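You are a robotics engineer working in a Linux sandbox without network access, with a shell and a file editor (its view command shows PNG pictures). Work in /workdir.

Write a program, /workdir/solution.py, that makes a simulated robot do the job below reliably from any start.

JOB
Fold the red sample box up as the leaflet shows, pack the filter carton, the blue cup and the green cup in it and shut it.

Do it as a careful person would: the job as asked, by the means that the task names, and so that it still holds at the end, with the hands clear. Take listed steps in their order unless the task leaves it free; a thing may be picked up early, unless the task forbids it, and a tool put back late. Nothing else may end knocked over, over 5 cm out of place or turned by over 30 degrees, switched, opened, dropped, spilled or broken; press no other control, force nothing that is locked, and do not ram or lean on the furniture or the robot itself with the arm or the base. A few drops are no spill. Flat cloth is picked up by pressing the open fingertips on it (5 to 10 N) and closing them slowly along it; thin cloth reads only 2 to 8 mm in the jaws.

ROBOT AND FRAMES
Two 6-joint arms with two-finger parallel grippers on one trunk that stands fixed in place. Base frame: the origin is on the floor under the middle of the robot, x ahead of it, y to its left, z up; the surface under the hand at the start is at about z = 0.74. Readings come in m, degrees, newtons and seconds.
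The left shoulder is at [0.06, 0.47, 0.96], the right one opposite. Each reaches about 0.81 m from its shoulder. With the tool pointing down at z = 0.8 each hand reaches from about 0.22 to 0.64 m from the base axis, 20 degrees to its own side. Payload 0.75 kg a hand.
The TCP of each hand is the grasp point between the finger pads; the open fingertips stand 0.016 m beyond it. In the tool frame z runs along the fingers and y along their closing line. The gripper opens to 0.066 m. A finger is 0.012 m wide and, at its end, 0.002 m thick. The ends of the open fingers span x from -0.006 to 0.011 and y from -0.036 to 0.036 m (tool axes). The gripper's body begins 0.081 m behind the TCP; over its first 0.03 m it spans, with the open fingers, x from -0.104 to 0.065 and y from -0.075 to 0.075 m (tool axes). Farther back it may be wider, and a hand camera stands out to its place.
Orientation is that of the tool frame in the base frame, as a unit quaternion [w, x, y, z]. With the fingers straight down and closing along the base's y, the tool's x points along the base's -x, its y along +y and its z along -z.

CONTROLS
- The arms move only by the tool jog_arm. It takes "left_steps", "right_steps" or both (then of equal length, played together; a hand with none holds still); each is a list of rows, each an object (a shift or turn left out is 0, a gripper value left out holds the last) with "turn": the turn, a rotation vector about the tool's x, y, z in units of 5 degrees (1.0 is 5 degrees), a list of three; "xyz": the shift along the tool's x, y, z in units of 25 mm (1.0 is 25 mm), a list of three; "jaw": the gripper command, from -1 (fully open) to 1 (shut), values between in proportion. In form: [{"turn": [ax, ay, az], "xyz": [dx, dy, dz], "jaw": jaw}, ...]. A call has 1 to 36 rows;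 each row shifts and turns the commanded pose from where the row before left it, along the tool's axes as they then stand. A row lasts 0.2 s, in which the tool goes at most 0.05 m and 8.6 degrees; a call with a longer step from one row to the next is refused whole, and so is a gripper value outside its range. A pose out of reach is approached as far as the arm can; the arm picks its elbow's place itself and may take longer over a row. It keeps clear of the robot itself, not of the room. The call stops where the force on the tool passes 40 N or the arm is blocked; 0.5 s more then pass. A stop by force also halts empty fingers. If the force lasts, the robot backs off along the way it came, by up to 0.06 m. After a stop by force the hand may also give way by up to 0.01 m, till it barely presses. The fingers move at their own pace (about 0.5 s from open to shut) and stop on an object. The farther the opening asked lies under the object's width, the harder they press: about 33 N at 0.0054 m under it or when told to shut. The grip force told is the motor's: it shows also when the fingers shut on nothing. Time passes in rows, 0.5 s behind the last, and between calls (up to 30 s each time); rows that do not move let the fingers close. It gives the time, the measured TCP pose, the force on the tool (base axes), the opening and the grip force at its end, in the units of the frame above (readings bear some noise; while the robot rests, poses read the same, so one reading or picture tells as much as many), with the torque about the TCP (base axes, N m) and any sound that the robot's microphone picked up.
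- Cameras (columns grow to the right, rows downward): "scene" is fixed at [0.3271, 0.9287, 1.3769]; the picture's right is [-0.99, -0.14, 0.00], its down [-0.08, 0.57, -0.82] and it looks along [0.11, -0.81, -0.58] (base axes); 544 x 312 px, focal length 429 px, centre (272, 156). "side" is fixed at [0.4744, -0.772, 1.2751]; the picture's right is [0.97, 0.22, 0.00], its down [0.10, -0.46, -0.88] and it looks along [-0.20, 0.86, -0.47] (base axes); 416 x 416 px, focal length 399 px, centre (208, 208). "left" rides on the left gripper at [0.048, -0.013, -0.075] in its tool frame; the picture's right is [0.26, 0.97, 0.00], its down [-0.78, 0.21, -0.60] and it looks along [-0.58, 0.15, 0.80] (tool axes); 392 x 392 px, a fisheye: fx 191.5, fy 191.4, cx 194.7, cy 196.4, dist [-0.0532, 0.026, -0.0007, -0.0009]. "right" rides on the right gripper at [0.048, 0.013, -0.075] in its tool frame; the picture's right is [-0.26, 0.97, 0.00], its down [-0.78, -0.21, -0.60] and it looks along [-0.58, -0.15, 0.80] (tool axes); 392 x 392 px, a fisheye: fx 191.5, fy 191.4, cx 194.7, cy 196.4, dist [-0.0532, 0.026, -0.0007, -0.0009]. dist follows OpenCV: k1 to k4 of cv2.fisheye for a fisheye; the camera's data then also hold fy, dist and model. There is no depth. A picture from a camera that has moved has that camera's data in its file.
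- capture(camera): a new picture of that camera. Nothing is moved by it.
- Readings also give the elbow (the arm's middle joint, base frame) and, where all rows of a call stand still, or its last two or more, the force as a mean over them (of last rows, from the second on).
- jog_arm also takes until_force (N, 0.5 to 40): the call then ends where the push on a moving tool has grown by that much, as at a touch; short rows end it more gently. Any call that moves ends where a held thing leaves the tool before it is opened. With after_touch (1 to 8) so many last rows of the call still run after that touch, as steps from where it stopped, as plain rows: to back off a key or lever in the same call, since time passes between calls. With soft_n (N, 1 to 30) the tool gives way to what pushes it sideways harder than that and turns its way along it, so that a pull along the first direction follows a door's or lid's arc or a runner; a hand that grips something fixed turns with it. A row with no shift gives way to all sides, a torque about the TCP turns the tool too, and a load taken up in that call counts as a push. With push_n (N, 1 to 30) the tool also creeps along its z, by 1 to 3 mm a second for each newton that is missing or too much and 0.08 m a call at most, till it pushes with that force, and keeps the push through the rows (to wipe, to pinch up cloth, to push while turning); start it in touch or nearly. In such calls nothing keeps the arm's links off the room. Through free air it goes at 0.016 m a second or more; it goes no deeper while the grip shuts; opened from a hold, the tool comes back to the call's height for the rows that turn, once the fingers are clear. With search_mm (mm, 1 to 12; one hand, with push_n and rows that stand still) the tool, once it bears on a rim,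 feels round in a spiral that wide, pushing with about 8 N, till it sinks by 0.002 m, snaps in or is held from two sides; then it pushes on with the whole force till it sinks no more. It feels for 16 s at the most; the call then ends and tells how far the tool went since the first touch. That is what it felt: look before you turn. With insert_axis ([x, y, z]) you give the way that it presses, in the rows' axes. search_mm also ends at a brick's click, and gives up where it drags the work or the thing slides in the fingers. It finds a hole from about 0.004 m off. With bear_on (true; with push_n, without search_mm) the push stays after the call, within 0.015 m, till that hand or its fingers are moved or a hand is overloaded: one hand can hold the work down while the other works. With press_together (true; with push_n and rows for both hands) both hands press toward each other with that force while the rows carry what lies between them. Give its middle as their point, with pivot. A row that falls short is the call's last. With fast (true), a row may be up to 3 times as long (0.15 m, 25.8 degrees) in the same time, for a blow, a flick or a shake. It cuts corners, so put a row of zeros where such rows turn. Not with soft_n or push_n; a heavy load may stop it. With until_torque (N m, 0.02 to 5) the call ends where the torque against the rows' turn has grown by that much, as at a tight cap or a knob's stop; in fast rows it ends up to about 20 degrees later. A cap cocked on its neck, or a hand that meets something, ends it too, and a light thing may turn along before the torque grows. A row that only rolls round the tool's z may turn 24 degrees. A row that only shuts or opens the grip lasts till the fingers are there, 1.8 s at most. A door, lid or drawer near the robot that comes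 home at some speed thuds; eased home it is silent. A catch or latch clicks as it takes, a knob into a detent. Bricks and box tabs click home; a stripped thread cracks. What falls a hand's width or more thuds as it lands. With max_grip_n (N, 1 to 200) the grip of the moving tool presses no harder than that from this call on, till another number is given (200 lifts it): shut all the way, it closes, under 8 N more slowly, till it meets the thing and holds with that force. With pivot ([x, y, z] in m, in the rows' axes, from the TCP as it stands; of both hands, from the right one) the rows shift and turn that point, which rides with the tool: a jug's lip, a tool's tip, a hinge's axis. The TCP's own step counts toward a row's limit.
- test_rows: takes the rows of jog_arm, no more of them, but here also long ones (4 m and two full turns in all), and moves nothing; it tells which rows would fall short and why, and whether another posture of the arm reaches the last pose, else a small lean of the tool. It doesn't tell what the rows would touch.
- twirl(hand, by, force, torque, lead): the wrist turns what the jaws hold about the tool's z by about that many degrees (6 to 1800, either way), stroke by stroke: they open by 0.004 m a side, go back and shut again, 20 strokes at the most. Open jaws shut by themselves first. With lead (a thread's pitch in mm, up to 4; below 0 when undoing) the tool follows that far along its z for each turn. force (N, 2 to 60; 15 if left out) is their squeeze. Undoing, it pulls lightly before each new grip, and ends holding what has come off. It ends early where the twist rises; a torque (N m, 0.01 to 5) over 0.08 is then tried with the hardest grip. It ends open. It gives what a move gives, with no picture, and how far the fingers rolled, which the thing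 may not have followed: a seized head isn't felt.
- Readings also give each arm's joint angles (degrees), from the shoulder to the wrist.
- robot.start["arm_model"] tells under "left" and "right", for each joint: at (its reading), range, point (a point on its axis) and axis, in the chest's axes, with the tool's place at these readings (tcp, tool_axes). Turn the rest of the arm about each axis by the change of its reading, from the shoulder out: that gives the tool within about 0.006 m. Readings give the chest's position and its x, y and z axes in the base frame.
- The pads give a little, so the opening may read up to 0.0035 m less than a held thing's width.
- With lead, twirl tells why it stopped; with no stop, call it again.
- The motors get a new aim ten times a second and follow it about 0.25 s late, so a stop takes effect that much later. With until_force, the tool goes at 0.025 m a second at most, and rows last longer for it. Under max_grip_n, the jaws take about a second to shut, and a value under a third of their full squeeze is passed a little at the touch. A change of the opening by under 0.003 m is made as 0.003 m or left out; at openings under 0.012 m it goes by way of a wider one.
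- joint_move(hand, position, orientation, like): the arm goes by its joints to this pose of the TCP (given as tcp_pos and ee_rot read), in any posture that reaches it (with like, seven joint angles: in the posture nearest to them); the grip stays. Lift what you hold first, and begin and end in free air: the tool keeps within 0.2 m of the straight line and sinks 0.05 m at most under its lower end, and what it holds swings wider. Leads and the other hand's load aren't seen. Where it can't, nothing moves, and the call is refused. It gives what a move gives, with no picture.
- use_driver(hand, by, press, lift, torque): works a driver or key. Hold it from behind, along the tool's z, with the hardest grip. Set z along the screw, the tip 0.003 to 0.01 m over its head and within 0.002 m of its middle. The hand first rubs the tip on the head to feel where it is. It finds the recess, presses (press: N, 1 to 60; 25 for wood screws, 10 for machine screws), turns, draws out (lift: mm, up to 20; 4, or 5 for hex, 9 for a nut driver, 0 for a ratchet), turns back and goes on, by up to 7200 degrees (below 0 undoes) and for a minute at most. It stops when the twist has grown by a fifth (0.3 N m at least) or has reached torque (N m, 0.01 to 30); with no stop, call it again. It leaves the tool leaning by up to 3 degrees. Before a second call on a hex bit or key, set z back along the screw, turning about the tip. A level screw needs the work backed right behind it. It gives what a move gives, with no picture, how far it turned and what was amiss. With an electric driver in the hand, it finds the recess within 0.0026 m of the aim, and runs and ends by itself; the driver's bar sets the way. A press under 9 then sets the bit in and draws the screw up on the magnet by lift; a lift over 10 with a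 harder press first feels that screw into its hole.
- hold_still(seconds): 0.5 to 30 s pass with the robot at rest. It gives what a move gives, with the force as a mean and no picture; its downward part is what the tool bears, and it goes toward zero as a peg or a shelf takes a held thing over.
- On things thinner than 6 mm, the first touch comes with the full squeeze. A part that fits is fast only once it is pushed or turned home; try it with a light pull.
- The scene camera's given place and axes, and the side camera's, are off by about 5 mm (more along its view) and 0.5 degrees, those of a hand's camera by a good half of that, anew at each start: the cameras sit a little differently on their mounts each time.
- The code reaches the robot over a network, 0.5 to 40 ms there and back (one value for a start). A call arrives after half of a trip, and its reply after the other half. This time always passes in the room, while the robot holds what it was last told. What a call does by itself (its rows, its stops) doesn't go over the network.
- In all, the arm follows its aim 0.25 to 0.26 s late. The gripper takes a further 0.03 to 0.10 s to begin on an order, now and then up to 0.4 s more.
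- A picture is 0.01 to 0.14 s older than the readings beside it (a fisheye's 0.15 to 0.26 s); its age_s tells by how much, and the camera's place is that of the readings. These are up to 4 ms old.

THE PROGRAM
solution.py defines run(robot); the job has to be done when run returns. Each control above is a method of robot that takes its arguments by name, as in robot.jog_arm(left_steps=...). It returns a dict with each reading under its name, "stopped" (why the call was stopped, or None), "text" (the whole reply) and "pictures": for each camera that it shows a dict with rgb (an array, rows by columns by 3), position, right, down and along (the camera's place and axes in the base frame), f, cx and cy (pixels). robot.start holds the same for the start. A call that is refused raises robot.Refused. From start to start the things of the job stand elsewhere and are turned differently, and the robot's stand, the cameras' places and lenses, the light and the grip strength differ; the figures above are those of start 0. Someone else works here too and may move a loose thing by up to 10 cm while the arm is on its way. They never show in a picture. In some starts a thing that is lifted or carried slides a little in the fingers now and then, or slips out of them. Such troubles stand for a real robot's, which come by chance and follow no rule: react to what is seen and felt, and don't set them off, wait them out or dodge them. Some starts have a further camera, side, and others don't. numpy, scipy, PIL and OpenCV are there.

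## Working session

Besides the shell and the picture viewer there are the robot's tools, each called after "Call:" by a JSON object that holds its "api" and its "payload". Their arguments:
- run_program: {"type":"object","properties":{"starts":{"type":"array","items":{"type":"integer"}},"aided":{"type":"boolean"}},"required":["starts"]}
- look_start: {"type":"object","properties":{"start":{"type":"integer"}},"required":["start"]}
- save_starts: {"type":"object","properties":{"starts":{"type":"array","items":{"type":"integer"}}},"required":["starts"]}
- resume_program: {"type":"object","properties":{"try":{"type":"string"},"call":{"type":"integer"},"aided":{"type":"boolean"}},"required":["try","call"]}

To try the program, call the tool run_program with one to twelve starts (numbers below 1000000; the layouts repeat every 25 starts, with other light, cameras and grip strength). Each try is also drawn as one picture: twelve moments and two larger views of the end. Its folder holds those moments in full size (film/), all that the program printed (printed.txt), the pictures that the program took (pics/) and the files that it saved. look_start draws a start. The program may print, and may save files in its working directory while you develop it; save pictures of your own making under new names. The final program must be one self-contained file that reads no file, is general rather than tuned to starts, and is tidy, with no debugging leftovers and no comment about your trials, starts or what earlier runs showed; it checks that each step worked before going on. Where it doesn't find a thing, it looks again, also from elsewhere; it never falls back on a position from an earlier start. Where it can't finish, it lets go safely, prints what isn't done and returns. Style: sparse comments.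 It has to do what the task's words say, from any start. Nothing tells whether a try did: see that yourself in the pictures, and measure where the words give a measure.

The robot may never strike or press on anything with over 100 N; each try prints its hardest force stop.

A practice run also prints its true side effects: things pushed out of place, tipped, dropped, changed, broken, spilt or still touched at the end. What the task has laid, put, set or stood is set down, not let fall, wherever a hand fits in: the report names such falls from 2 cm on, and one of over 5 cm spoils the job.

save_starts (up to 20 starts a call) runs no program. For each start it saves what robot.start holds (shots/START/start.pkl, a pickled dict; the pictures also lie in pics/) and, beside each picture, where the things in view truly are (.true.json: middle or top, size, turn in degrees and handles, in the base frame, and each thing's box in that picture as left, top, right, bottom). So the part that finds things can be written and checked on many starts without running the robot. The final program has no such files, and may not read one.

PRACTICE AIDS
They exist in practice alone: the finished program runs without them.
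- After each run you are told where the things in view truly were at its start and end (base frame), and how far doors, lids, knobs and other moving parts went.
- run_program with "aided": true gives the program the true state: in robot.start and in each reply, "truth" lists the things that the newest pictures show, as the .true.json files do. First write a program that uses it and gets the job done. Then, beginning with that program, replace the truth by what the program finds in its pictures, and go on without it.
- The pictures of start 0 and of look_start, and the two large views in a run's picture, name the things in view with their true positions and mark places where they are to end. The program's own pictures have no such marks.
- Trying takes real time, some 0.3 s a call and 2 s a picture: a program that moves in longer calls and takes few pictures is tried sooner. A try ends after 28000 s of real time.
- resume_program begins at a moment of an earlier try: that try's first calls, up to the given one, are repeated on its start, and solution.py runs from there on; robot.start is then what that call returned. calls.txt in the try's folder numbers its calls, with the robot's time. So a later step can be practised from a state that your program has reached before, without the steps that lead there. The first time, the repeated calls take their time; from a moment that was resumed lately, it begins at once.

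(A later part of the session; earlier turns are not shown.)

```bash
cd /workdir && cat src/g_job.py src/z_dev.py; cat x7.py
```

```text
# ---------------------------------------------------------------- folding

FORK = 30.0
# front wall, wall top, inner wall, tool's tilt, opening, push (below 0: room to the card)
FIRST_ROLL = ((92, 9, 8, 20, OPEN, 8), (90, 22, 12, 20, OPEN, 8), (84, 42, 14, 20, OPEN, 5), (79, 62, 16, 20, OPEN, 5),
              (76, 82, 18, 20, OPEN, 5), (66, 66, 16, 20, OPEN, 2), (53, 50, 12, 20, OPEN, -5))
SECOND_ROLL = ((48, 40, 14, 20, 50, -12), (52, 46, 14, 20, 50, 0), (62, 60, 16, 20, 50, 2), (72, 72, 18, 20, 50, 3),
               (80, 82, 22, 18, 50, 4), (85, 88, 30, 12, 46, 5), (87, 92, 42, 6, 37, 5), (88, 92, 58, 0, 28, 4),
               (90, 92, 70, 0, 19, 0))


def fingers(finger, gap):
    return np.vstack([finger_points(f, gap, 2) for f in ((finger,) if finger else (1, -1))])


def resting(point, R, finger=0, gap=0.0):
    """The way in which a fingertip stands on a level face at the point."""
    way = Way(point, R, tip(finger, gap), gap=gap)
    way.tcp[2] += point[2] - (way.tcp + fingers(finger, gap) @ R.T)[:, 2].min()
    return way


class Job(Hands):
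    def turned(self, azimuth, tilt, roll=0, side=1):
        return tool(self.box.pose[2] + azimuth * side, tilt, roll * side)

    def against(self, name, angles, R, finger, gap, reach, slide=0.0, push=0.0, off=0.0):
        """The way in which a finger bears on the outer face of a panel folded to these angles."""
        turn, shift = self.box.frames(angles)[name]
        way = Way(self.box.point(name, reach, slide, -CARD / 2, angles), R, tip(finger, gap), turn[:, 2] * push, gap)
        flat, outline = (way.tcp + fingers(finger, gap) @ R.T - shift) @ turn, PANELS[name][3]
        over = ((flat[:, :2] > outline.min(0)) & (flat[:, :2] < outline.max(0))).all(1)
        way.tcp -= turn[:, 2] * (flat[over, 2].max(initial=0) + off)
        return way

    def best_hold(self, arm, spots, work):
        """The way to press on one of the spots that leaves most room to the other hand's work."""
        best, choice = -np.inf, None
        work = [(way.tcp, way.R, way.gap) for way in work]
        for spot, azimuth, tilt, roll in itertools.product(spots, (-35, -60, -85, -110), (15, 25, 35), (0, 90, -90)):
            way = resting(self.box.world(*spot), self.turned(azimuth, tilt, roll, arm.side))
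            if self.reachable(arm, [way]):
                points = way.tcp + hull(0.0) @ way.R.T
                room = min(self.box.distance(points, skip=['base']).min() + 10, self.room_distance(points).min(), 30)
                for other in work:
                    if room - tilt / 10 > best:
                        room = min(room, apart((way.tcp, way.R, 0.0), other))
                if room - tilt / 10 > best:
                    best, choice = room - tilt / 10, way
                    info = *spot, azimuth, tilt, roll, room
        log('hold', *info)
        return choice

    def hold(self, arm, way, force=15):
        arm.holding = way
        self.travel(arm, way.shifted(Z * 20))
        self.move({arm: [way.shifted(Z * 3)]}, 6)
        self.settle(arm, 1.5)
        self.move({arm: [way.shifted(0, -Z * force)]}, 3)

    def release(self, arm):
        way = Way(arm.where(arm.holding.at), arm.holding.R, arm.holding.at)
        self.move({arm: [way, way.shifted(20 * Z)]}, 8)

    def scoop(self, arm, crease, edge, inward, R, finger, top, force, lift):
        """Raises a flat panel by friction: a fingertip pushes hard on its edge and follows it up."""
        box, other = self.box, self.other(arm)
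        self.travel(arm, resting(box.world(*edge, 20) - 6 * box.R @ inward, R, finger, FORK))
        self.look(arm)
        inward, force = box.R @ inward, box.R @ force
        start = resting(box.world(*edge, 0), R, finger, FORK)
        self.move({arm: [start.shifted(4 * Z - 5 * inward)]}, 6)
        self.settle(arm, 1.5)
        self.move({arm: [start.shifted(-5 * inward, -5 * Z)]}, 3)
        table = arm.where(start.at)[2] - start.point[2]
        self.say('table', arm)
        self.move({arm: [start.shifted(table * Z, -3 * Z), start.shifted(table * Z, force - 3 * Z)],
                   other: [other.holding.shifted(0, -18 * Z - force * k) for k in (0, 0.5)]}, 3, 1)
        self.say('push', arm, other)
        slip = (arm.where(start.at) - start.point) * (1, 1, 0) + table * Z
        hinge, axis = box.point(crease, 0), box.R @ np.cross(PANELS[crease][2], Z)
        ways = [start.shifted(slip, force)]
        for angle in np.arange(4, top + 1, 4):
            turn = rot(axis * angle)
            ways.append(Way(hinge + slip + turn @ (start.point - hinge), R, start.at,
                            turn @ (force + Z * lift * min(1, angle / 10))))
        for i in range(0, len(ways), 3):
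            self.move({arm: ways[i:i + 3]}, 3)
            self.say('lifted', arm)
        self.move({arm: [ways[-1].shifted(0)], other: [other.holding.shifted(0, -15 * Z)]}, 5)
        self.move({arm: [start.shifted(Z * (ways[-1].point[2] - TABLE) - 6 * inward),
                         start.shifted((table + 5) * Z - 6 * inward)]}, 7)
        self.say('off', arm)

    def pinching(self, name, angles, reach, slide, lean, flip, above=0.0):
        """The way in which the jaws straddle a panel, pointing at its crease (lean 0) or along it (90)."""
        turn, way = self.box.frames(angles)[name][0], PANELS[name][2]
        c, s = cos_sin(lean)
        y, z = turn[:, 2] * flip, -turn @ (way * c + abs(np.cross(way, Z)) * s)
        return Way(self.box.point(name, reach, slide, above, angles), np.c_[np.cross(y, z), y, z], tip(0, 0))

    def grip(self, arm, gap, force=200):
        self.send({arm: [(arm.aim, gap, arm.push, arm.at)]}, 2, max_grip_n=force)

    def clamp(self, arm, target, gap=FORK, depth=40):
        """Takes a panel between the jaws; target gives the way for the box as last seen."""
        way = target()
        way.gap = gap
        self.travel(arm, way.shifted(-depth * way.R[:, 2]))
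        self.look(arm)
        way = target()
        self.move({arm: [way.shifted((8 - depth) * way.R[:, 2]), way]}, 8)
        self.settle(arm)
        self.grip(arm, 0)

    def unclamp(self, arm, depth=40, gap=24):
        self.grip(arm, gap)
        p, R = arm.pose(arm.aim)
        self.move({arm: [Way(p - depth * R[:, 2], R)]})

    def twist(self, arm, name, reach, slide, end, flip):
        def at(angle):
            return self.pinching(name, {name: angle}, reach, slide, end, flip, None)
        self.clamp(arm, lambda: at(self.box.angles[name]))
        self.say('shut', arm)
        self.move({arm: [at(a) for a in range(10, 146, 15)]})
        self.say('over', arm, self.other(arm))
        self.wait(10)
        self.move({arm: [at(a) for a in range(130, 80, -15)]})
        self.unclamp(arm)
        self.say('out', arm)

    def fold_ear(self, arm, kind):
        other, far = self.other(arm), 1 if kind == 'front ear' else -1

        def wall():
            name = ('side', other.side)
            R = rot(self.box.R @ Y * 10 * far) @ self.turned(-90, 90 - self.box.angles[name], -90, other.side)
            return Way(self.box.point(name, 28, 38 * far), R, tip(0, 0))
        self.clamp(other, wall)
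        self.twist(arm, (kind, arm.side), 38, 3, arm.side, -1)
        self.unclamp(other)

    def raising(self, arm):
        return [self.against('inner', {'front': front, 'top': 3, 'inner': 3}, self.turned(azimuth, tilt, -90, arm.side),
                             arm.side, OPEN, reach, slide * arm.side, 3)
                for front, azimuth, tilt, reach, slide in (
                    (12, -90, 50, 26, 75), (25, -80, 45, 28, 72), (40, -60, 38, 30, 66), (55, -40, 30, 33, 58),
                    (70, -20, 24, 36, 50), (80, 0, 20, 37, 44), (90, 0, 20, 37, 44))]

    def rolling(self, arm, finger, reach, stops):
        return [self.against('inner', {'front': front, 'top': top, 'inner': inner}, self.turned(0, tilt, -90, arm.side),
                             finger * arm.side, float(gap), reach, 44 * arm.side, max(push, 0), max(-push, 0))
                for front, top, inner, tilt, gap, push in stops]

    def get_under(self, arm, spot, pivot, pitch):
        """The other hand tips the box about a line across it, so that a finger gets under a flat panel."""
        other = self.other(arm)
        self.clamp(other, lambda: self.side_wall(other))
        level, hinge, turn = self.side_wall(other), self.box.world(pivot, 0, 0), rot(self.box.R @ Y * pitch)
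        way = resting(self.box.world(*spot, 3), self.turned(-90, 50, -90, arm.side), arm.side, OPEN)
        outside = way.shifted(self.box.R @ Y * 30 * arm.side + 3 * Z)
        self.travel(arm, outside.shifted(20 * Z))
        self.move({arm: [outside], other: [Way(hinge + turn @ (level.point - hinge), turn @ level.R, level.at)]}, 5)
        self.settle(arm, 1.5)
        self.say('tipped', arm, other)
        self.move({arm: [way]}, 5)
        self.move({other: [level]}, 5)
        self.say('lowered', arm, other)
        self.unclamp(other)

    def shift_item(self, arm, name, pose, azimuth, tilt):
        item = self.items.pop(name)
        R = tool(azimuth, tilt)
        start = Way(vec(*item.pose[:2], TABLE + 7), R, tip(0, 0), gap=OPEN)
        self.travel(arm, start.shifted(-45 * R[:, 2]))
        self.move({arm: [start]}, 8)
        self.settle(arm)
        self.grip(arm, 0)
        self.say('got', arm)
        end = Way(vec(*pose[:2], TABLE + 7), rz(pose[2]) @ R, tip(0, 0))
        start.gap = None
        self.move({arm: [start.shifted(10 * Z), end.shifted(10 * Z)]}, 15)
        self.move({arm: [end]}, 4)
        self.grip(arm, OPEN)
        self.move({arm: [end.shifted(-45 * end.R[:, 2])]})

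    def shift_box(self, arm, wall, pose):
        """Slides the box to the pose by a wall."""
        self.clamp(arm, wall)
        start, ways = self.box.pose.copy(), []
        for t in np.linspace(0, 1, 6)[1:]:
            self.box.pose = start + (pose - start) * t
            ways.append(wall())
        self.move({arm: ways}, 8)
        self.settle(arm)
        self.say('moved', arm)
        self.unclamp(arm)

    def side_wall(self, arm, x=0, pitch=0):
        name = ('side', arm.side)
        R = rot(self.box.R @ Y * pitch) @ self.turned(-90, 90 - self.box.angles[name], -90, arm.side)
        return Way(self.box.point(name, 28, x), R, tip(0, 0))

    def front_grip(self, lean, flip):
        return self.pinching('front', {'front': 90}, 15, 50, lean, flip, 2.8)

    def lid_raising(self, lean, flip):
        ways = [self.pinching('flap', {'back': back}, 24, -45, lean, flip) for back in (0, 10, 20, 30, 45, 60, 75, 90)]
        hinge = self.box.world(-65.5, 0, 0)
        return [way.swung(hinge, self.box.R @ Y * -pitch) for way, pitch in zip(ways, (16, 12, 6, 0, 0, 0, 0, 0))]

    def wing_twisting(self, side, lean, flip, back):
        name, start = ('wing', side), self.box.angles['back']
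        return [self.pinching(name, {name: a, 'back': start + (back - start) * min(a / 80, 1)}, 36, 30, lean, flip)
                for a in np.linspace(self.box.angles[name], 145, 9)]

    def flap_twisting(self, lean, flip, back, top):
        start = self.box.angles['back']
        return [self.pinching('flap', {'flap': a, 'back': start + (back - start) * a / top}, 24, -30, lean, flip)
                for a in np.linspace(self.box.angles['flap'], top, 8)]

    def lid_pushing(self, roll, azimuth, stops):
        return [self.against('lid', {'back': back, 'lid': lid}, self.turned(azimuth, 50, roll), 0, 0.0, reach, slide,
                             max(push, 0), max(-push, 0)) for back, lid, reach, slide, push in stops]

    def tucking(self, azimuth, roll, stops):
        return [self.against('flap', {'back': 88, 'lid': lid, 'flap': flap}, self.turned(azimuth, 45, roll), 0, 0.0, 20, 10,
                             max(push, 0), max(-push, 0)) for lid, flap, push in stops]

    def corner_grip(self, flip):
        return self.pinching(('side', 1), {}, 32, -34, -48, flip)


# ================================================================ development harness
import pickle, base64, zlib, time, io, traceback
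LOG = open('log.txt', 'w'); REC = []; TRUTH = {}
def log(*a):
    f = lambda x: np.round(x, 1).tolist() if isinstance(x, (np.ndarray, float, np.floating)) else x
    print(*[f(x) for x in a], file=LOG, flush=True)
SHORT = {'front wall': 'front', 'wall top': 'top', 'inner wall': 'inner', 'back wall': 'back', 'lid': 'lid', 'lid flap': 'flap'}
for _n, _s in SIGN.items():
    SHORT.update({_n + ' side': ('side', _s), _n + ' front ear': ('front ear', _s), _n + ' back ear': ('back ear', _s), _n + ' lid wing': ('wing', _s)})
def abbr(k): return k if isinstance(k, str) else ''.join(w[0] for w in k[0].split()) + 'LR'[k[1] < 0]
class Proxy:
    def __init__(s, r, n=0): s.r, s.n, s.start, s.Refused = r, n, r.start, r.Refused; s.note(r.start)
    def note(s, rep):
        s.t = rep.get('time_s', getattr(s, 't', 0))
        for t in rep.get('truth') or []: TRUTH[t['name']] = dict(t, n=s.n)
    def __getattr__(s, k):
        def f(**a):
            s.n += 1; rep = getattr(s.r, k)(**a); s.note(rep); s.last = rep
            if rep.get('stopped'): log('STOP', rep['stopped'][:150])
            if rep.get('heard'): log('HEARD', rep['heard'])
            return rep
        return f
def true_angles(): return {SHORT[n[15:]]: t['now'] for n, t in TRUTH.items() if n[15:] in SHORT and 'now' in t}
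def true_pose():
    b = TRUTH['red sample box']; return vec(b['centre'][0] * 1000, b['centre'][1] * 1000, wrap(b['yaw'] + 90))
def freeze(o):
    class P(pickle.Pickler):
        def persistent_id(s, x):
            if isinstance(x, Proxy): return 'robot'
            if isinstance(x, type) and globals().get(x.__name__) is x and x.__module__ == Proxy.__module__: return 'class ' + x.__name__
    f = io.BytesIO(); P(f).dump(o); return base64.b64encode(zlib.compress(f.getvalue())).decode()
def thaw(txt, robot):
    class U(pickle.Unpickler):
        def persistent_load(s, k): return robot if k == 'robot' else globals()[k[6:]]
    return U(io.BytesIO(zlib.decompress(base64.b64decode(txt)))).load()
class Dev(Job):
    gauge = np.zeros(3); tag = ''
    def say(s, tag, *arms):
        a = true_angles(); o = []
        for arm in arms:
            at = arm.at; p, R = arm.pose(arm.aim); o += [arm.name[0], 'aim', s.box.local(p + R @ at), 'err', (arm.where(at) - p - R @ at) @ s.box.R, 'F', (arm.force @ s.box.R).round(), 'w', round(arm.width, 1)]
        d = true_pose() + s.gauge - s.box.pose if TRUTH else np.zeros(3); b = TRUTH.get('red sample box', {})
        ch = {k: v for k, v in a.items() if abs(v - s.__dict__.setdefault('said', {}).get(k, 0)) > 0.6}; s.said.update(ch)
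        log(f'[{s.robot.t:.0f}]', tag, *o, ' '.join(f'{abbr(k)}={v:.0f}' for k, v in ch.items()), *(['box', d.round()] if abs(d).max() > 1.5 else []), *(['tilt', b.get('tilt'), b['centre'][2]] if b.get('tilt') else []))
    def truly(s):
        s.box.pose = true_pose() + s.gauge; s.box.angles.update(true_angles())
        for n, size in SIZES.items():
            if n in TRUTH: s.items[n] = Item(n, size, vec(*TRUTH[n]['centre'][:2], 0) * 1000 + s.gauge + TRUTH[n]['yaw'] * Z); s.items[n].z = TRUTH[n]['foot_top_z'][0] * 1000
    def look(s, *a, **k): s.truly()
    def keep(s, name, camera, tag):
        REC.append(dict(cam=name, tag=tag, camera=dict(camera.__dict__), truth=dict(TRUTH), angles=true_angles(), pose=true_pose() + s.gauge if TRUTH else None, belief=(s.box.pose.copy(), dict(s.box.angles)), bodies=[a.body(a.q) for a in s.arms], gaps=[a.width for a in s.arms]))
    def picture(s, arm):
        c = super().picture(arm); s.keep(arm.name, c, s.tag); return c
    def snap(s, tag, *names):
        s.tag = tag
        for n in names or ('side', 'scene'):
            if n in SIGN: s.picture(getattr(s, n))
            else: s.keep(n, Camera(s.robot.capture(camera=n)['pictures'][n]), tag)
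    def survey(s):
        super().survey()
        if TRUTH: s.gauge = s.box.pose - true_pose(); log('gauge', s.gauge, [a.offsets.round(1).tolist() for a in s.arms])
    def mark(s, name):
        log('MARK', name, s.robot.n)
        for c in s.lens.values(): c.rgb = np.zeros_like(c.rgb)
        open(f'state_{name}.txt', 'w').write(repr((s.robot.n, freeze((s.__dict__, TRUTH)))))
def run(robot):
    t0 = time.time(); job = None
    if STATE:
        robot = Proxy(robot, STATE[0]); job = Test.__new__(Test); d, T = thaw(STATE[1], robot); job.__dict__.update(d); T.update(TRUTH); TRUTH.update(T)
    else: job = Test(Proxy(robot))
    try: job.test(STAGE)
    except Exception: log(*[l.strip()[:160] for l in traceback.format_exc().split('\n') if 'File' in l and 'line' in l or 'Error' in l or 'Failed' in l or 'Refused' in l][1:]); job.snap('error')
    finally:
        pickle.dump(REC, open('rec.pkl', 'wb')); log('END', job.robot.n, job.robot.t, 'real', round(time.time() - t0))
class Test(Dev):
    def test(s, stage):
        L, R = s.arms; box = s.box; s.look()
        grip = lambda: s.front_grip(0, 1)
        if stage == 'wings':
            s.move({L: [grip().shifted(0, -5*Z)]})
            o = s.choose(R, lambda *a: s.flap_twisting(*a, 118), (-15, 0, -30, -45), (1, -1), (40, 25), beside=[grip()]); log(o, s.room)
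            s.clamp(R, lambda: s.flap_twisting(*o, 118)[0]); s.say('shut', R); ways = s.flap_twisting(*o, 118)
            for w in ways[1:]: s.move({R: [w]}); s.say('twist', R)
            s.wait(6); s.say('held'); s.move({R: ways[-2:-5:-1]}); s.unclamp(R); s.say('out'); s.look()
            s.snap('flap', 'side'); s.mark('flap'); stage = 'flap'
        if stage == 'flap':
            b = box.angles['back']
            stops = [(b, 0, 50, -72, -10), (b, 0, 50, -72, 0), (50, 3, 48, -70, 2), (70, 5, 44, -66, 3), (85, 6, 40, -62, 4), (90, 14, 38, -60, 7), (90, 26, 36, -60, 8), (90, 38, 35, -60, 7), (90, 50, 35, -60, 6), (89, 60, 35, -60, 6)]
            s.o = o = s.choose(R, lambda r, a: s.lid_pushing(r, a, stops), (0, 90, -90, 180), (100, 90, 115)); log(o, s.room)
            ways = s.lid_pushing(*o, stops); w = ways[0].shifted(box.R @ vec(0, -35, 20))
            s.travel(R, w)
            for w in ways: s.move({R: [w]}, 6); s.say('push', R)
            s.unclamp(L, 55); s.say('let go'); s.look(); s.snap('ajar', 'side', 'left'); s.mark('ajar'); stage = 'ajar'
        if stage == 'ajar':
            f, e = box.angles['flap'], box.angles['lid']
            stops = [(e, f, -15), (e, f, 0), (e, f + 15, 3), (e + 1, 95, 6), (e + 2, 110, 8), (68, 110, 8), (75, 106, 8), (75, 98, -8)]
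            o = s.choose(L, lambda a, r: s.tucking(a, r, stops), (0, -20, 20, -40, 40), (0, 90, -90)); log(o, s.room)
            ways = s.tucking(*o, stops); s.travel(L, ways[0])
            for w, st in zip(ways[1:], stops[1:]):
                s.move({L: [w], R: s.lid_pushing(*s.o, [(89, st[0], 35, -60, 6)])}, 4); s.say('tuck', L)
            s.snap('tucked', 'side', 'left'); s.look()
            s.move({L: [ways[-1].shifted(50 * Z)]}); s.mark('tucked')
            Rr = s.turned(o[0], 25, o[1])
            for lid, p in ((box.angles['lid'], -10), (80, 4), (85, 6), (90, 10), (90, 18)):
                s.move({L: [s.against('lid', {'back': 90, 'lid': lid}, Rr, 0, 0.0, 100, 0, max(p, 0), max(-p, 0))]}, 4); s.say('press', L)
            s.move({R: [Way(R.where(R.at), R.pose(R.aim)[1], R.at).shifted(box.R @ vec(30, 0, 30))]}); s.wait(8); s.say('right off')
            s.move({L: [Way(L.where(L.at), Rr, L.at).shifted(50 * Z)]}, 4); s.say('left off'); s.wait(15); s.say('later'); s.snap('shut', 'side', 'left')
```

```bash
cd /workdir && cat src/d_map.py; cat off.py; cat t17.py; cat L; cat show.py
```

```text
# ---------------------------------------------------------------- the table from above

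CELL = 5.0
GROUND = np.stack([*np.mgrid[0:900:CELL, -650:650:CELL], np.full((180, 260), TABLE)], -1)


def ground_view(camera, height=0.0):
    """The picture laid on the table's plane, and where it shows that plane rather than the dark robot."""
    pixels = camera.project(GROUND + Z * height).astype(np.float32)
    rgb = cv2.remap(cv2.GaussianBlur(camera.rgb, (0, 0), 0.8), pixels[..., 0], pixels[..., 1], cv2.INTER_LINEAR)
    shown = camera.covers(pixels)
    middle = shown & (abs(GROUND[..., 0] - 450) < 200) & (abs(GROUND[..., 1] + 50) < 350)
    if middle.sum() < 100:
        return rgb, shown & False, middle
    shown &= rgb.max(2) > 0.5 * np.percentile(rgb.max(2)[middle], 70)
    return rgb, shown, shown & middle


def find_blank(cameras):
    """Rough pose of the flat blank, or None."""
    votes, count = 0, 1e-3
    for camera in cameras:
        rgb, shown, middle = ground_view(camera)
        if middle.any():
            red = redness(rgb)
            table = min(np.percentile(red[middle], 25), 0.15)
            votes, count = votes + np.clip((red - table - 0.14) / 0.08, -1, 1) * shown, count + shown
    votes = np.pad((votes / np.maximum(count, 1) + 0 * GROUND[..., 0]).astype(np.float32), 60)
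    best, pose = 0.35, None
    for yaw in range(-180, 180, 3):
        inside = np.zeros((121, 121), np.uint8)
        cv2.fillPoly(inside, [np.int32((OUTLINE @ rz(yaw)[:2, :2].T / CELL + 60)[:, ::-1] * 8)], 1, shift=3)
        ring = cv2.dilate(inside, np.ones((15, 15))) - inside
        score = cv2.matchTemplate(votes, np.float32(inside / inside.sum() - ring / ring.sum()) / 2, cv2.TM_CCORR)
        if score.max() > best:
            best, pose = score.max(), np.r_[GROUND[np.unravel_index(score.argmax(), score.shape)][:2], yaw]
    return pose
"""offline: load a marked state without a robot"""
import glob,sys,os
os.chdir('/tmp')
for f in sorted(glob.glob('/workdir/src/[a-z]_*.py')): exec(compile(open(f).read(),f,'exec'))
def state(run,mark):
    d=sorted(glob.glob(f'/workdir/runs/{run}*'))[-1]; st=eval(open(f'{d}/state_{mark}.txt').read())
    job=Dev.__new__(Dev); dd,T=thaw(st[1],None); job.__dict__.update(dd); TRUTH.update(T); return job
np.set_printoptions(precision=1,suppress=True,linewidth=200)
from off import *
job=state('046','flap'); job.items={}; job.stand=np.full(GROUND.shape[:2],500.); job.truly(); job.items={}
box=job.box; L,R=job.arms; b=40
for a in job.arms: a.offsets*=0
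stops = [(b, 0, 50, -72, -10), (50, 3, 48, -70, 2), (70, 5, 44, -66, 3), (90, 14, 38, -60, 7), (90, 38, 35, -60, 7), (89, 60, 35, -60, 6), (89, 78, 35, -60, 6)]
ts=[(60,67,-15),(62,110,8),(75,106,8)]
for f in (1,-1):
  w=job.corner_grip(f); pts=w.tcp+hull(3.)@w.R.T
  print([round(box.distance(pts,{'back':90,'lid':l},skip=[k for k in PANELS if k not in ('lid','flap',('wing',1))]).min()) for l in (30,45,55,60,65,70)], box.distance(pts,skip=[('side',1)]).min())
for yaw in (-10,-20,-30,-40,-50):
 for y in (-50,-90):
  o=[]
  for x in (330,360,390):
    box.pose=vec(x,y,yaw); r=[]
    def c(*a,**k): v=job.choose(*a,**k); r.append((*v,max(-9,round(job.room)))); return v
    h=c(L,lambda f:[job.corner_grip(f)],(1,-1)); H=[job.corner_grip(*h)]
    p=c(R,lambda r,a:job.lid_pushing(r,a,stops),(0,90,-90,180),(100,90,115),beside=H)
    c(L,lambda a,r:job.tucking(a,r,ts),(0,-20,20),(0,90,-90),beside=job.lid_pushing(*p,stops)[-2:])
    o.append(' '.join(','.join(map(str,v)) for v in r))
  print(yaw,y,' | '.join(o))
#!/bin/bash
d=$(ls -d /workdir/runs/${2}* | tail -1); grep -E "${1:-.}" $d/log.txt | cut -c1-${W:-220}
import argparse,glob
from tl import *
for f in sorted(glob.glob('/workdir/src/[abc]_*.py')): exec(open(f).read())
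def cam(r): c=Camera.__new__(Camera); c.__dict__.update(r['camera']); return c
if __name__=='__main__':
    ap=argparse.ArgumentParser(); ap.add_argument('cams'); ap.add_argument('-c',type=int,default=4); ap.add_argument('-s',type=int,default=392); ap.add_argument('-p',type=float,nargs=4,default=[0,0,40,170]); ap.add_argument('-r'); ap.add_argument('-k',default=':'); ap.add_argument('-t'); ap.add_argument('-m',action='store_true')
    a=ap.parse_args(); d=sorted(glob.glob(f'/workdir/runs/{a.r}*'))[-1] if a.r else None
    R=[r for r in rec(d) if r['cam'] in a.cams.split(',') and (not a.t or any(t in str(r['tag']) for t in a.t.split(',')))]
    idx=list(range(len(R))); idx=eval(f'idx[{a.k}]') if ':' in a.k else eval(f'[{a.k}]'); ims=[]
    for i in idx:
        r=R[i]; c=cam(r); box=Box(*(r['belief'][0] if r['pose'] is None else r['pose'])); box.angles.update(r['angles'] or r['belief'][1]); f=a.s/392; o=np.zeros(2); h=a.s
        if c.dist is None:
            P=box.world(*a.p[:3]); w=c.f[0]*a.p[3]/np.linalg.norm(P-c.p); f=a.s/(2*w); h=int(a.s*.8); o=vec(a.s/2,h*.55)-f*c.project(P)
        im=cv2.warpAffine(c.rgb,np.array([[f,0,o[0]],[0,f,o[1]]]),(a.s,h),flags=cv2.INTER_CUBIC); im=(255*(im/255.)**0.7).astype(np.uint8)
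        if a.m:
            for k,(Rk,t) in box.frames().items():
                if k: 
                    for u in c.project(along(np.c_[PANELS[k][3],np.full(len(PANELS[k][3]),1.5)],4,True)[0]@Rk.T+t)*f+o: cv2.circle(im,(int(u[0]+.5),int(u[1]+.5)),0,(0,255,255),-1)
        ims.append(im)
    sheet(ims,a.c,'/workdir/v/a.png',size=(a.s,max(i.shape[0] for i in ims)),labels=[f"{i} {R[i]['tag']}" for i in idx])
```

```bash
cd /workdir && sed -n '/^class Test/,$p' runs/045*/solution.py; echo; cat x3.py; cat x4.py; cat x5.py; cat x6.py
```

```text
class Test(Dev):
    def slide(s, arm, grip, pose):
        start, ways = s.box.pose.copy(), []
        for t in np.linspace(0, 1, 6)[1:]:
            s.box.pose = start + (vec(*pose) - start) * t; ways.append(grip())
        s.move({arm: ways}, 8); s.settle(arm); s.say('slid', arm); s.look()
    def test(s, stage):
        L, R = s.arms; box = s.box
        if stage == 'deep':
            def at(t, w): return Way(s.box.world(-65.6, 44, 9), s.turned(0, t, -90), tip(1, w), gap=0)
            s.grip(L, 0)
            for t in (7, -2, 7, -2): s.move({L: [at(t, L.width)]}, rest=2)
            s.unclamp(L, 60); s.release(R); s.park(R); s.say('latched'); s.look(); s.mark('latched'); stage = 'latched'
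        grip = lambda: s.front_grip(0, 1)
        if stage == 'latched':
            s.clamp(L, grip, 30, 55); s.say('got', L); s.slide(L, grip, (330, -60, -50))
            ways = s.lid_raising(*s.choose(R, s.lid_raising, (-30, -45, -15, -60, 0), (1, -1), beside=[grip()])); log(s.room)
            w = ways[0].shifted(-40 * ways[0].R[:, 2]); w.gap = 56; s.travel(R, w)
            hinge = box.world(-65.5, 0, 0); H = [grip().swung(hinge, box.R @ Y * -p) for p in (16, 12, 6, 0, 0, 0, 0, 0)]
            s.move({L: H[:1]}); s.say('pitched', L); log(TRUTH['red sample box lid flap']['centre'], ways[0].point)
            s.move({R: ways[:1]}, 8); s.grip(R, 0); s.say('shut', R)
            for h, w in zip(H[1:], ways[1:]): s.move({L: [h], R: [w]}, 10); s.say('up', R, L)
            s.wait(8); s.move({R: ways[-2:-4:-1]}); s.unclamp(R); s.say('out'); s.look(); s.snap('back', 'side', 'right'); s.mark('back'); stage = 'back'
        if stage == 'back':
            for sd, pose in ((-1, None), (1, (305, -70, -78))):
                if pose: s.park(R); s.slide(L, grip, pose)
                o = s.choose(R, lambda *a: s.wing_twisting(sd, *a), (60, 70), (1, -1), (55, 70, 88), beside=[grip()]); log(o, s.room)
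                s.clamp(R, lambda: s.wing_twisting(sd, *o)[0]); s.say('shut', R); ways = s.wing_twisting(sd, *o)
                for w in ways[1:]: s.move({R: [w]}); s.say('twist', R)
                s.snap('over', 'side'); s.wait(12); s.say('held'); s.move({R: ways[-2:-5:-1]}); s.unclamp(R); s.say('out'); s.look()
            s.park(R); s.slide(L, grip, (330, -60, -50)); s.snap('wings', 'side'); s.mark('wings')

class Test(Dev):
    def side(s, arm):
        sd, box = arm.side, s.box; name = ('side', sd); other = s.other(arm)
        s.hold(other, 0, -30*sd, s.turned(65, 25, 0, sd)); s.say('hold', other)
        R = s.turned(-90, 20, -90, sd)
        s.scoop(arm, name, (0, 142*sd), -Y*sd, R, sd, 45, 5)
        for a, r in ((20, 44), (35, 42), (60, 40), (75, 40), (90, 40), (105, 40), (120, 40), (130, 40), (140, 40)):
            s.move({arm:[s.against(name, {name: a}, R, sd, FORK, r, push=5)]}, 5); s.say(a, arm)
        s.snap('over'); s.wait(10); s.say('held', arm, other)
        s.move({arm:[s.against(name, {name: b}, R, sd, FORK, 40, off=o) for b,o in ((120,0),(100,0),(80,8))]}, 8); s.say('back', arm)
        s.move({arm:[s.against(name, {name: 80}, R, sd, FORK, 70, off=10)]}); s.release(other); s.truly()
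    def test(s, stage):
        s.side(s.left); s.park(s.right); s.side(s.right); s.say('done'); s.snap('done'); s.mark('sides')
class Test(Dev):
    def test(s, stage):
        s.park(s.left)
        for arm, kind in ((s.right, 'front ear'), (s.left, 'back ear'), (s.right, 'back ear'), (s.left, 'front ear')):
            s.fold_ear(arm, kind); s.truly()
        for arm in s.arms: s.park(arm)
        s.snap('done', 'side', 'left'); s.mark('ears')
class Test(Dev):
    def test(s, stage):
        arm, other = s.left, s.right; sd = arm.side; s.look()
        s.move({arm: [s.rolling(arm, 1, r, [(70, 0, 0, 20, OPEN, p)])[0] for r, p in ((37, 0), (37, -22), (40, -22))]}); s.say('again', arm)
        for i, w in enumerate(s.rolling(arm, 1, 40, FIRST_ROLL)):
            s.move({arm: [w], other: [other.holding.shifted(0, -20*Z - 0.7*w.push*(1,1,0))]}, 5); s.say(i, arm)
        s.move({arm: [w.shifted(30*Z)]}); s.say('left'); s.look(); s.mark('first')
        ways = s.rolling(arm, -1, 39, SECOND_ROLL)
        s.move({arm: [ways[0].shifted(22*Z), ways[0]]})
        for i, w in enumerate(ways[1:]):
            s.move({arm: [w]}, 4); s.say(i, arm)
        s.mark('rolled')
        s.grip(arm, 0); s.say('squeeze', arm)
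        for i in range(3): s.wait(2); s.say('squeeze', arm); log(s.robot.last['left_gripper_force'])
        s.snap('end', 'side', 'left')
        s.grip(arm, OPEN); s.say('open'); s.snap('open', 'side', 'left')
class Test(Dev):
    def test(s, stage):
        s.look()
        s.shift_item(s.right, 'blue cup', (330, -450, -20), 30, 10); s.look()
        s.shift_item(s.right, 'green cup', (420, -450, -20), 30, 10); s.look(); s.park(s.right)
        s.shift_box(s.left, lambda: s.side_wall(s.left, 20), vec(400, -50, -32)); s.look(); s.say('there'); log(s.box.pose, [i.pose for i in s.items.values()])
        s.park(s.left); s.snap('there'); s.mark('turned')
```

View /workdir/start0/pics/000_scene.png

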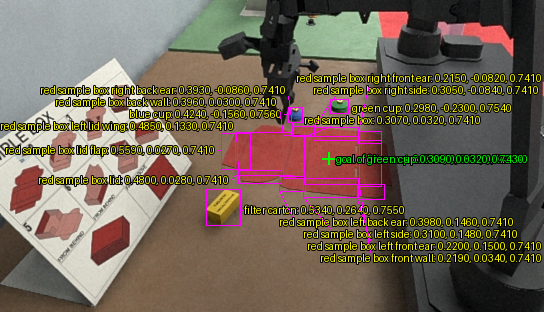

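```bash
cd /workdir && ./L . 047; ls runs/047*; python3 show.py side -r 046 -c 2 -s 500; ls v
```

```text
[90, 115] -36.1
[691] push r aim [169.8, -72.0, 18.1] err [1.2, 1.9, 0.3] F [-1.0, -7.0, 6.0] w 0.0 
[692] push r aim [164.6, -72.0, 26.6] err [1.3, 2.0, 3.1] F [3.0, 5.0, -12.0] w 0.0 back=32
[694] push r aim [144.6, -70.0, 62.1] err [-2.0, 1.4, 1.5] F [3.0, 7.0, -11.0] w 0.0 back=50
[696] push r aim [108.7, -66.0, 85.6] err [-2.3, 1.1, 2.0] F [3.0, 9.0, -9.0] w 0.0 beL=88 lid=4 back=70
[698] push r aim [74.6, -62.0, 90.4] err [-1.8, 0.5, 3.4] F [3.0, -0.0, -7.0] w 0.0 beL=89 lid=5 back=86 tilt 1 0.7
[699] push r aim [61.1, -60.0, 88.9] err [-1.8, 0.2, -0.9] F [5.0, -9.0, 4.0] w 0.0 front=90 beL=90 lid=12 back=90 tilt 1 0.7
[700] push r aim [53.8, -60.0, 85.6] err [-0.2, 0.9, -0.6] F [7.0, -6.0, 6.0] w 0.0 lid=19 box [-3.0, 0.0, -1.0] tilt 1 0.7
[701] push r aim [47.1, -60.0, 81.7] err [5.1, 1.8, -1.5] F [7.0, -7.0, 7.0] w 0.0 lid=24 box [-3.0, 0.0, -2.0] tilt 1 0.7
[702] push r aim [40.7, -60.0, 77.2] err [10.0, 3.1, -0.2] F [7.0, -5.0, 7.0] w 0.0 lid=29 box [-4.0, 0.0, -2.0] tilt 1 0.7
[702] push r aim [37.5, -60.0, 72.9] err [14.0, 3.8, 0.2] F [8.0, -5.0, 9.0] w 0.0 flap=66 box [-4.0, 1.0, -2.0]
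[705] let go inner=99 front=90 beL=89 lid=14 back=81 box [-41.0, 18.0, -29.0] tilt 12 0.8
MARK ajar 374
[-20, 0] 29
STOP stopped in row 7 (left hand): the force on the tool passed its limit at 40 N (the readings are from after the stop); the commanded pose is now the mea
File "solution.py", line 1085, in test File "solution.py", line 665, in travel File "solution.py", line 604, in send
END 377 707.0 real 14
calls.txt
film
film.png
log.txt
pics
printed.txt
rec.pkl
solution.py
state_ajar.txt
a.png
cal.pkl
leaf.png
ortho.npy
s0_left.png
s0_right.png
s0_scene.png
s0_side.png
scenes.png
```

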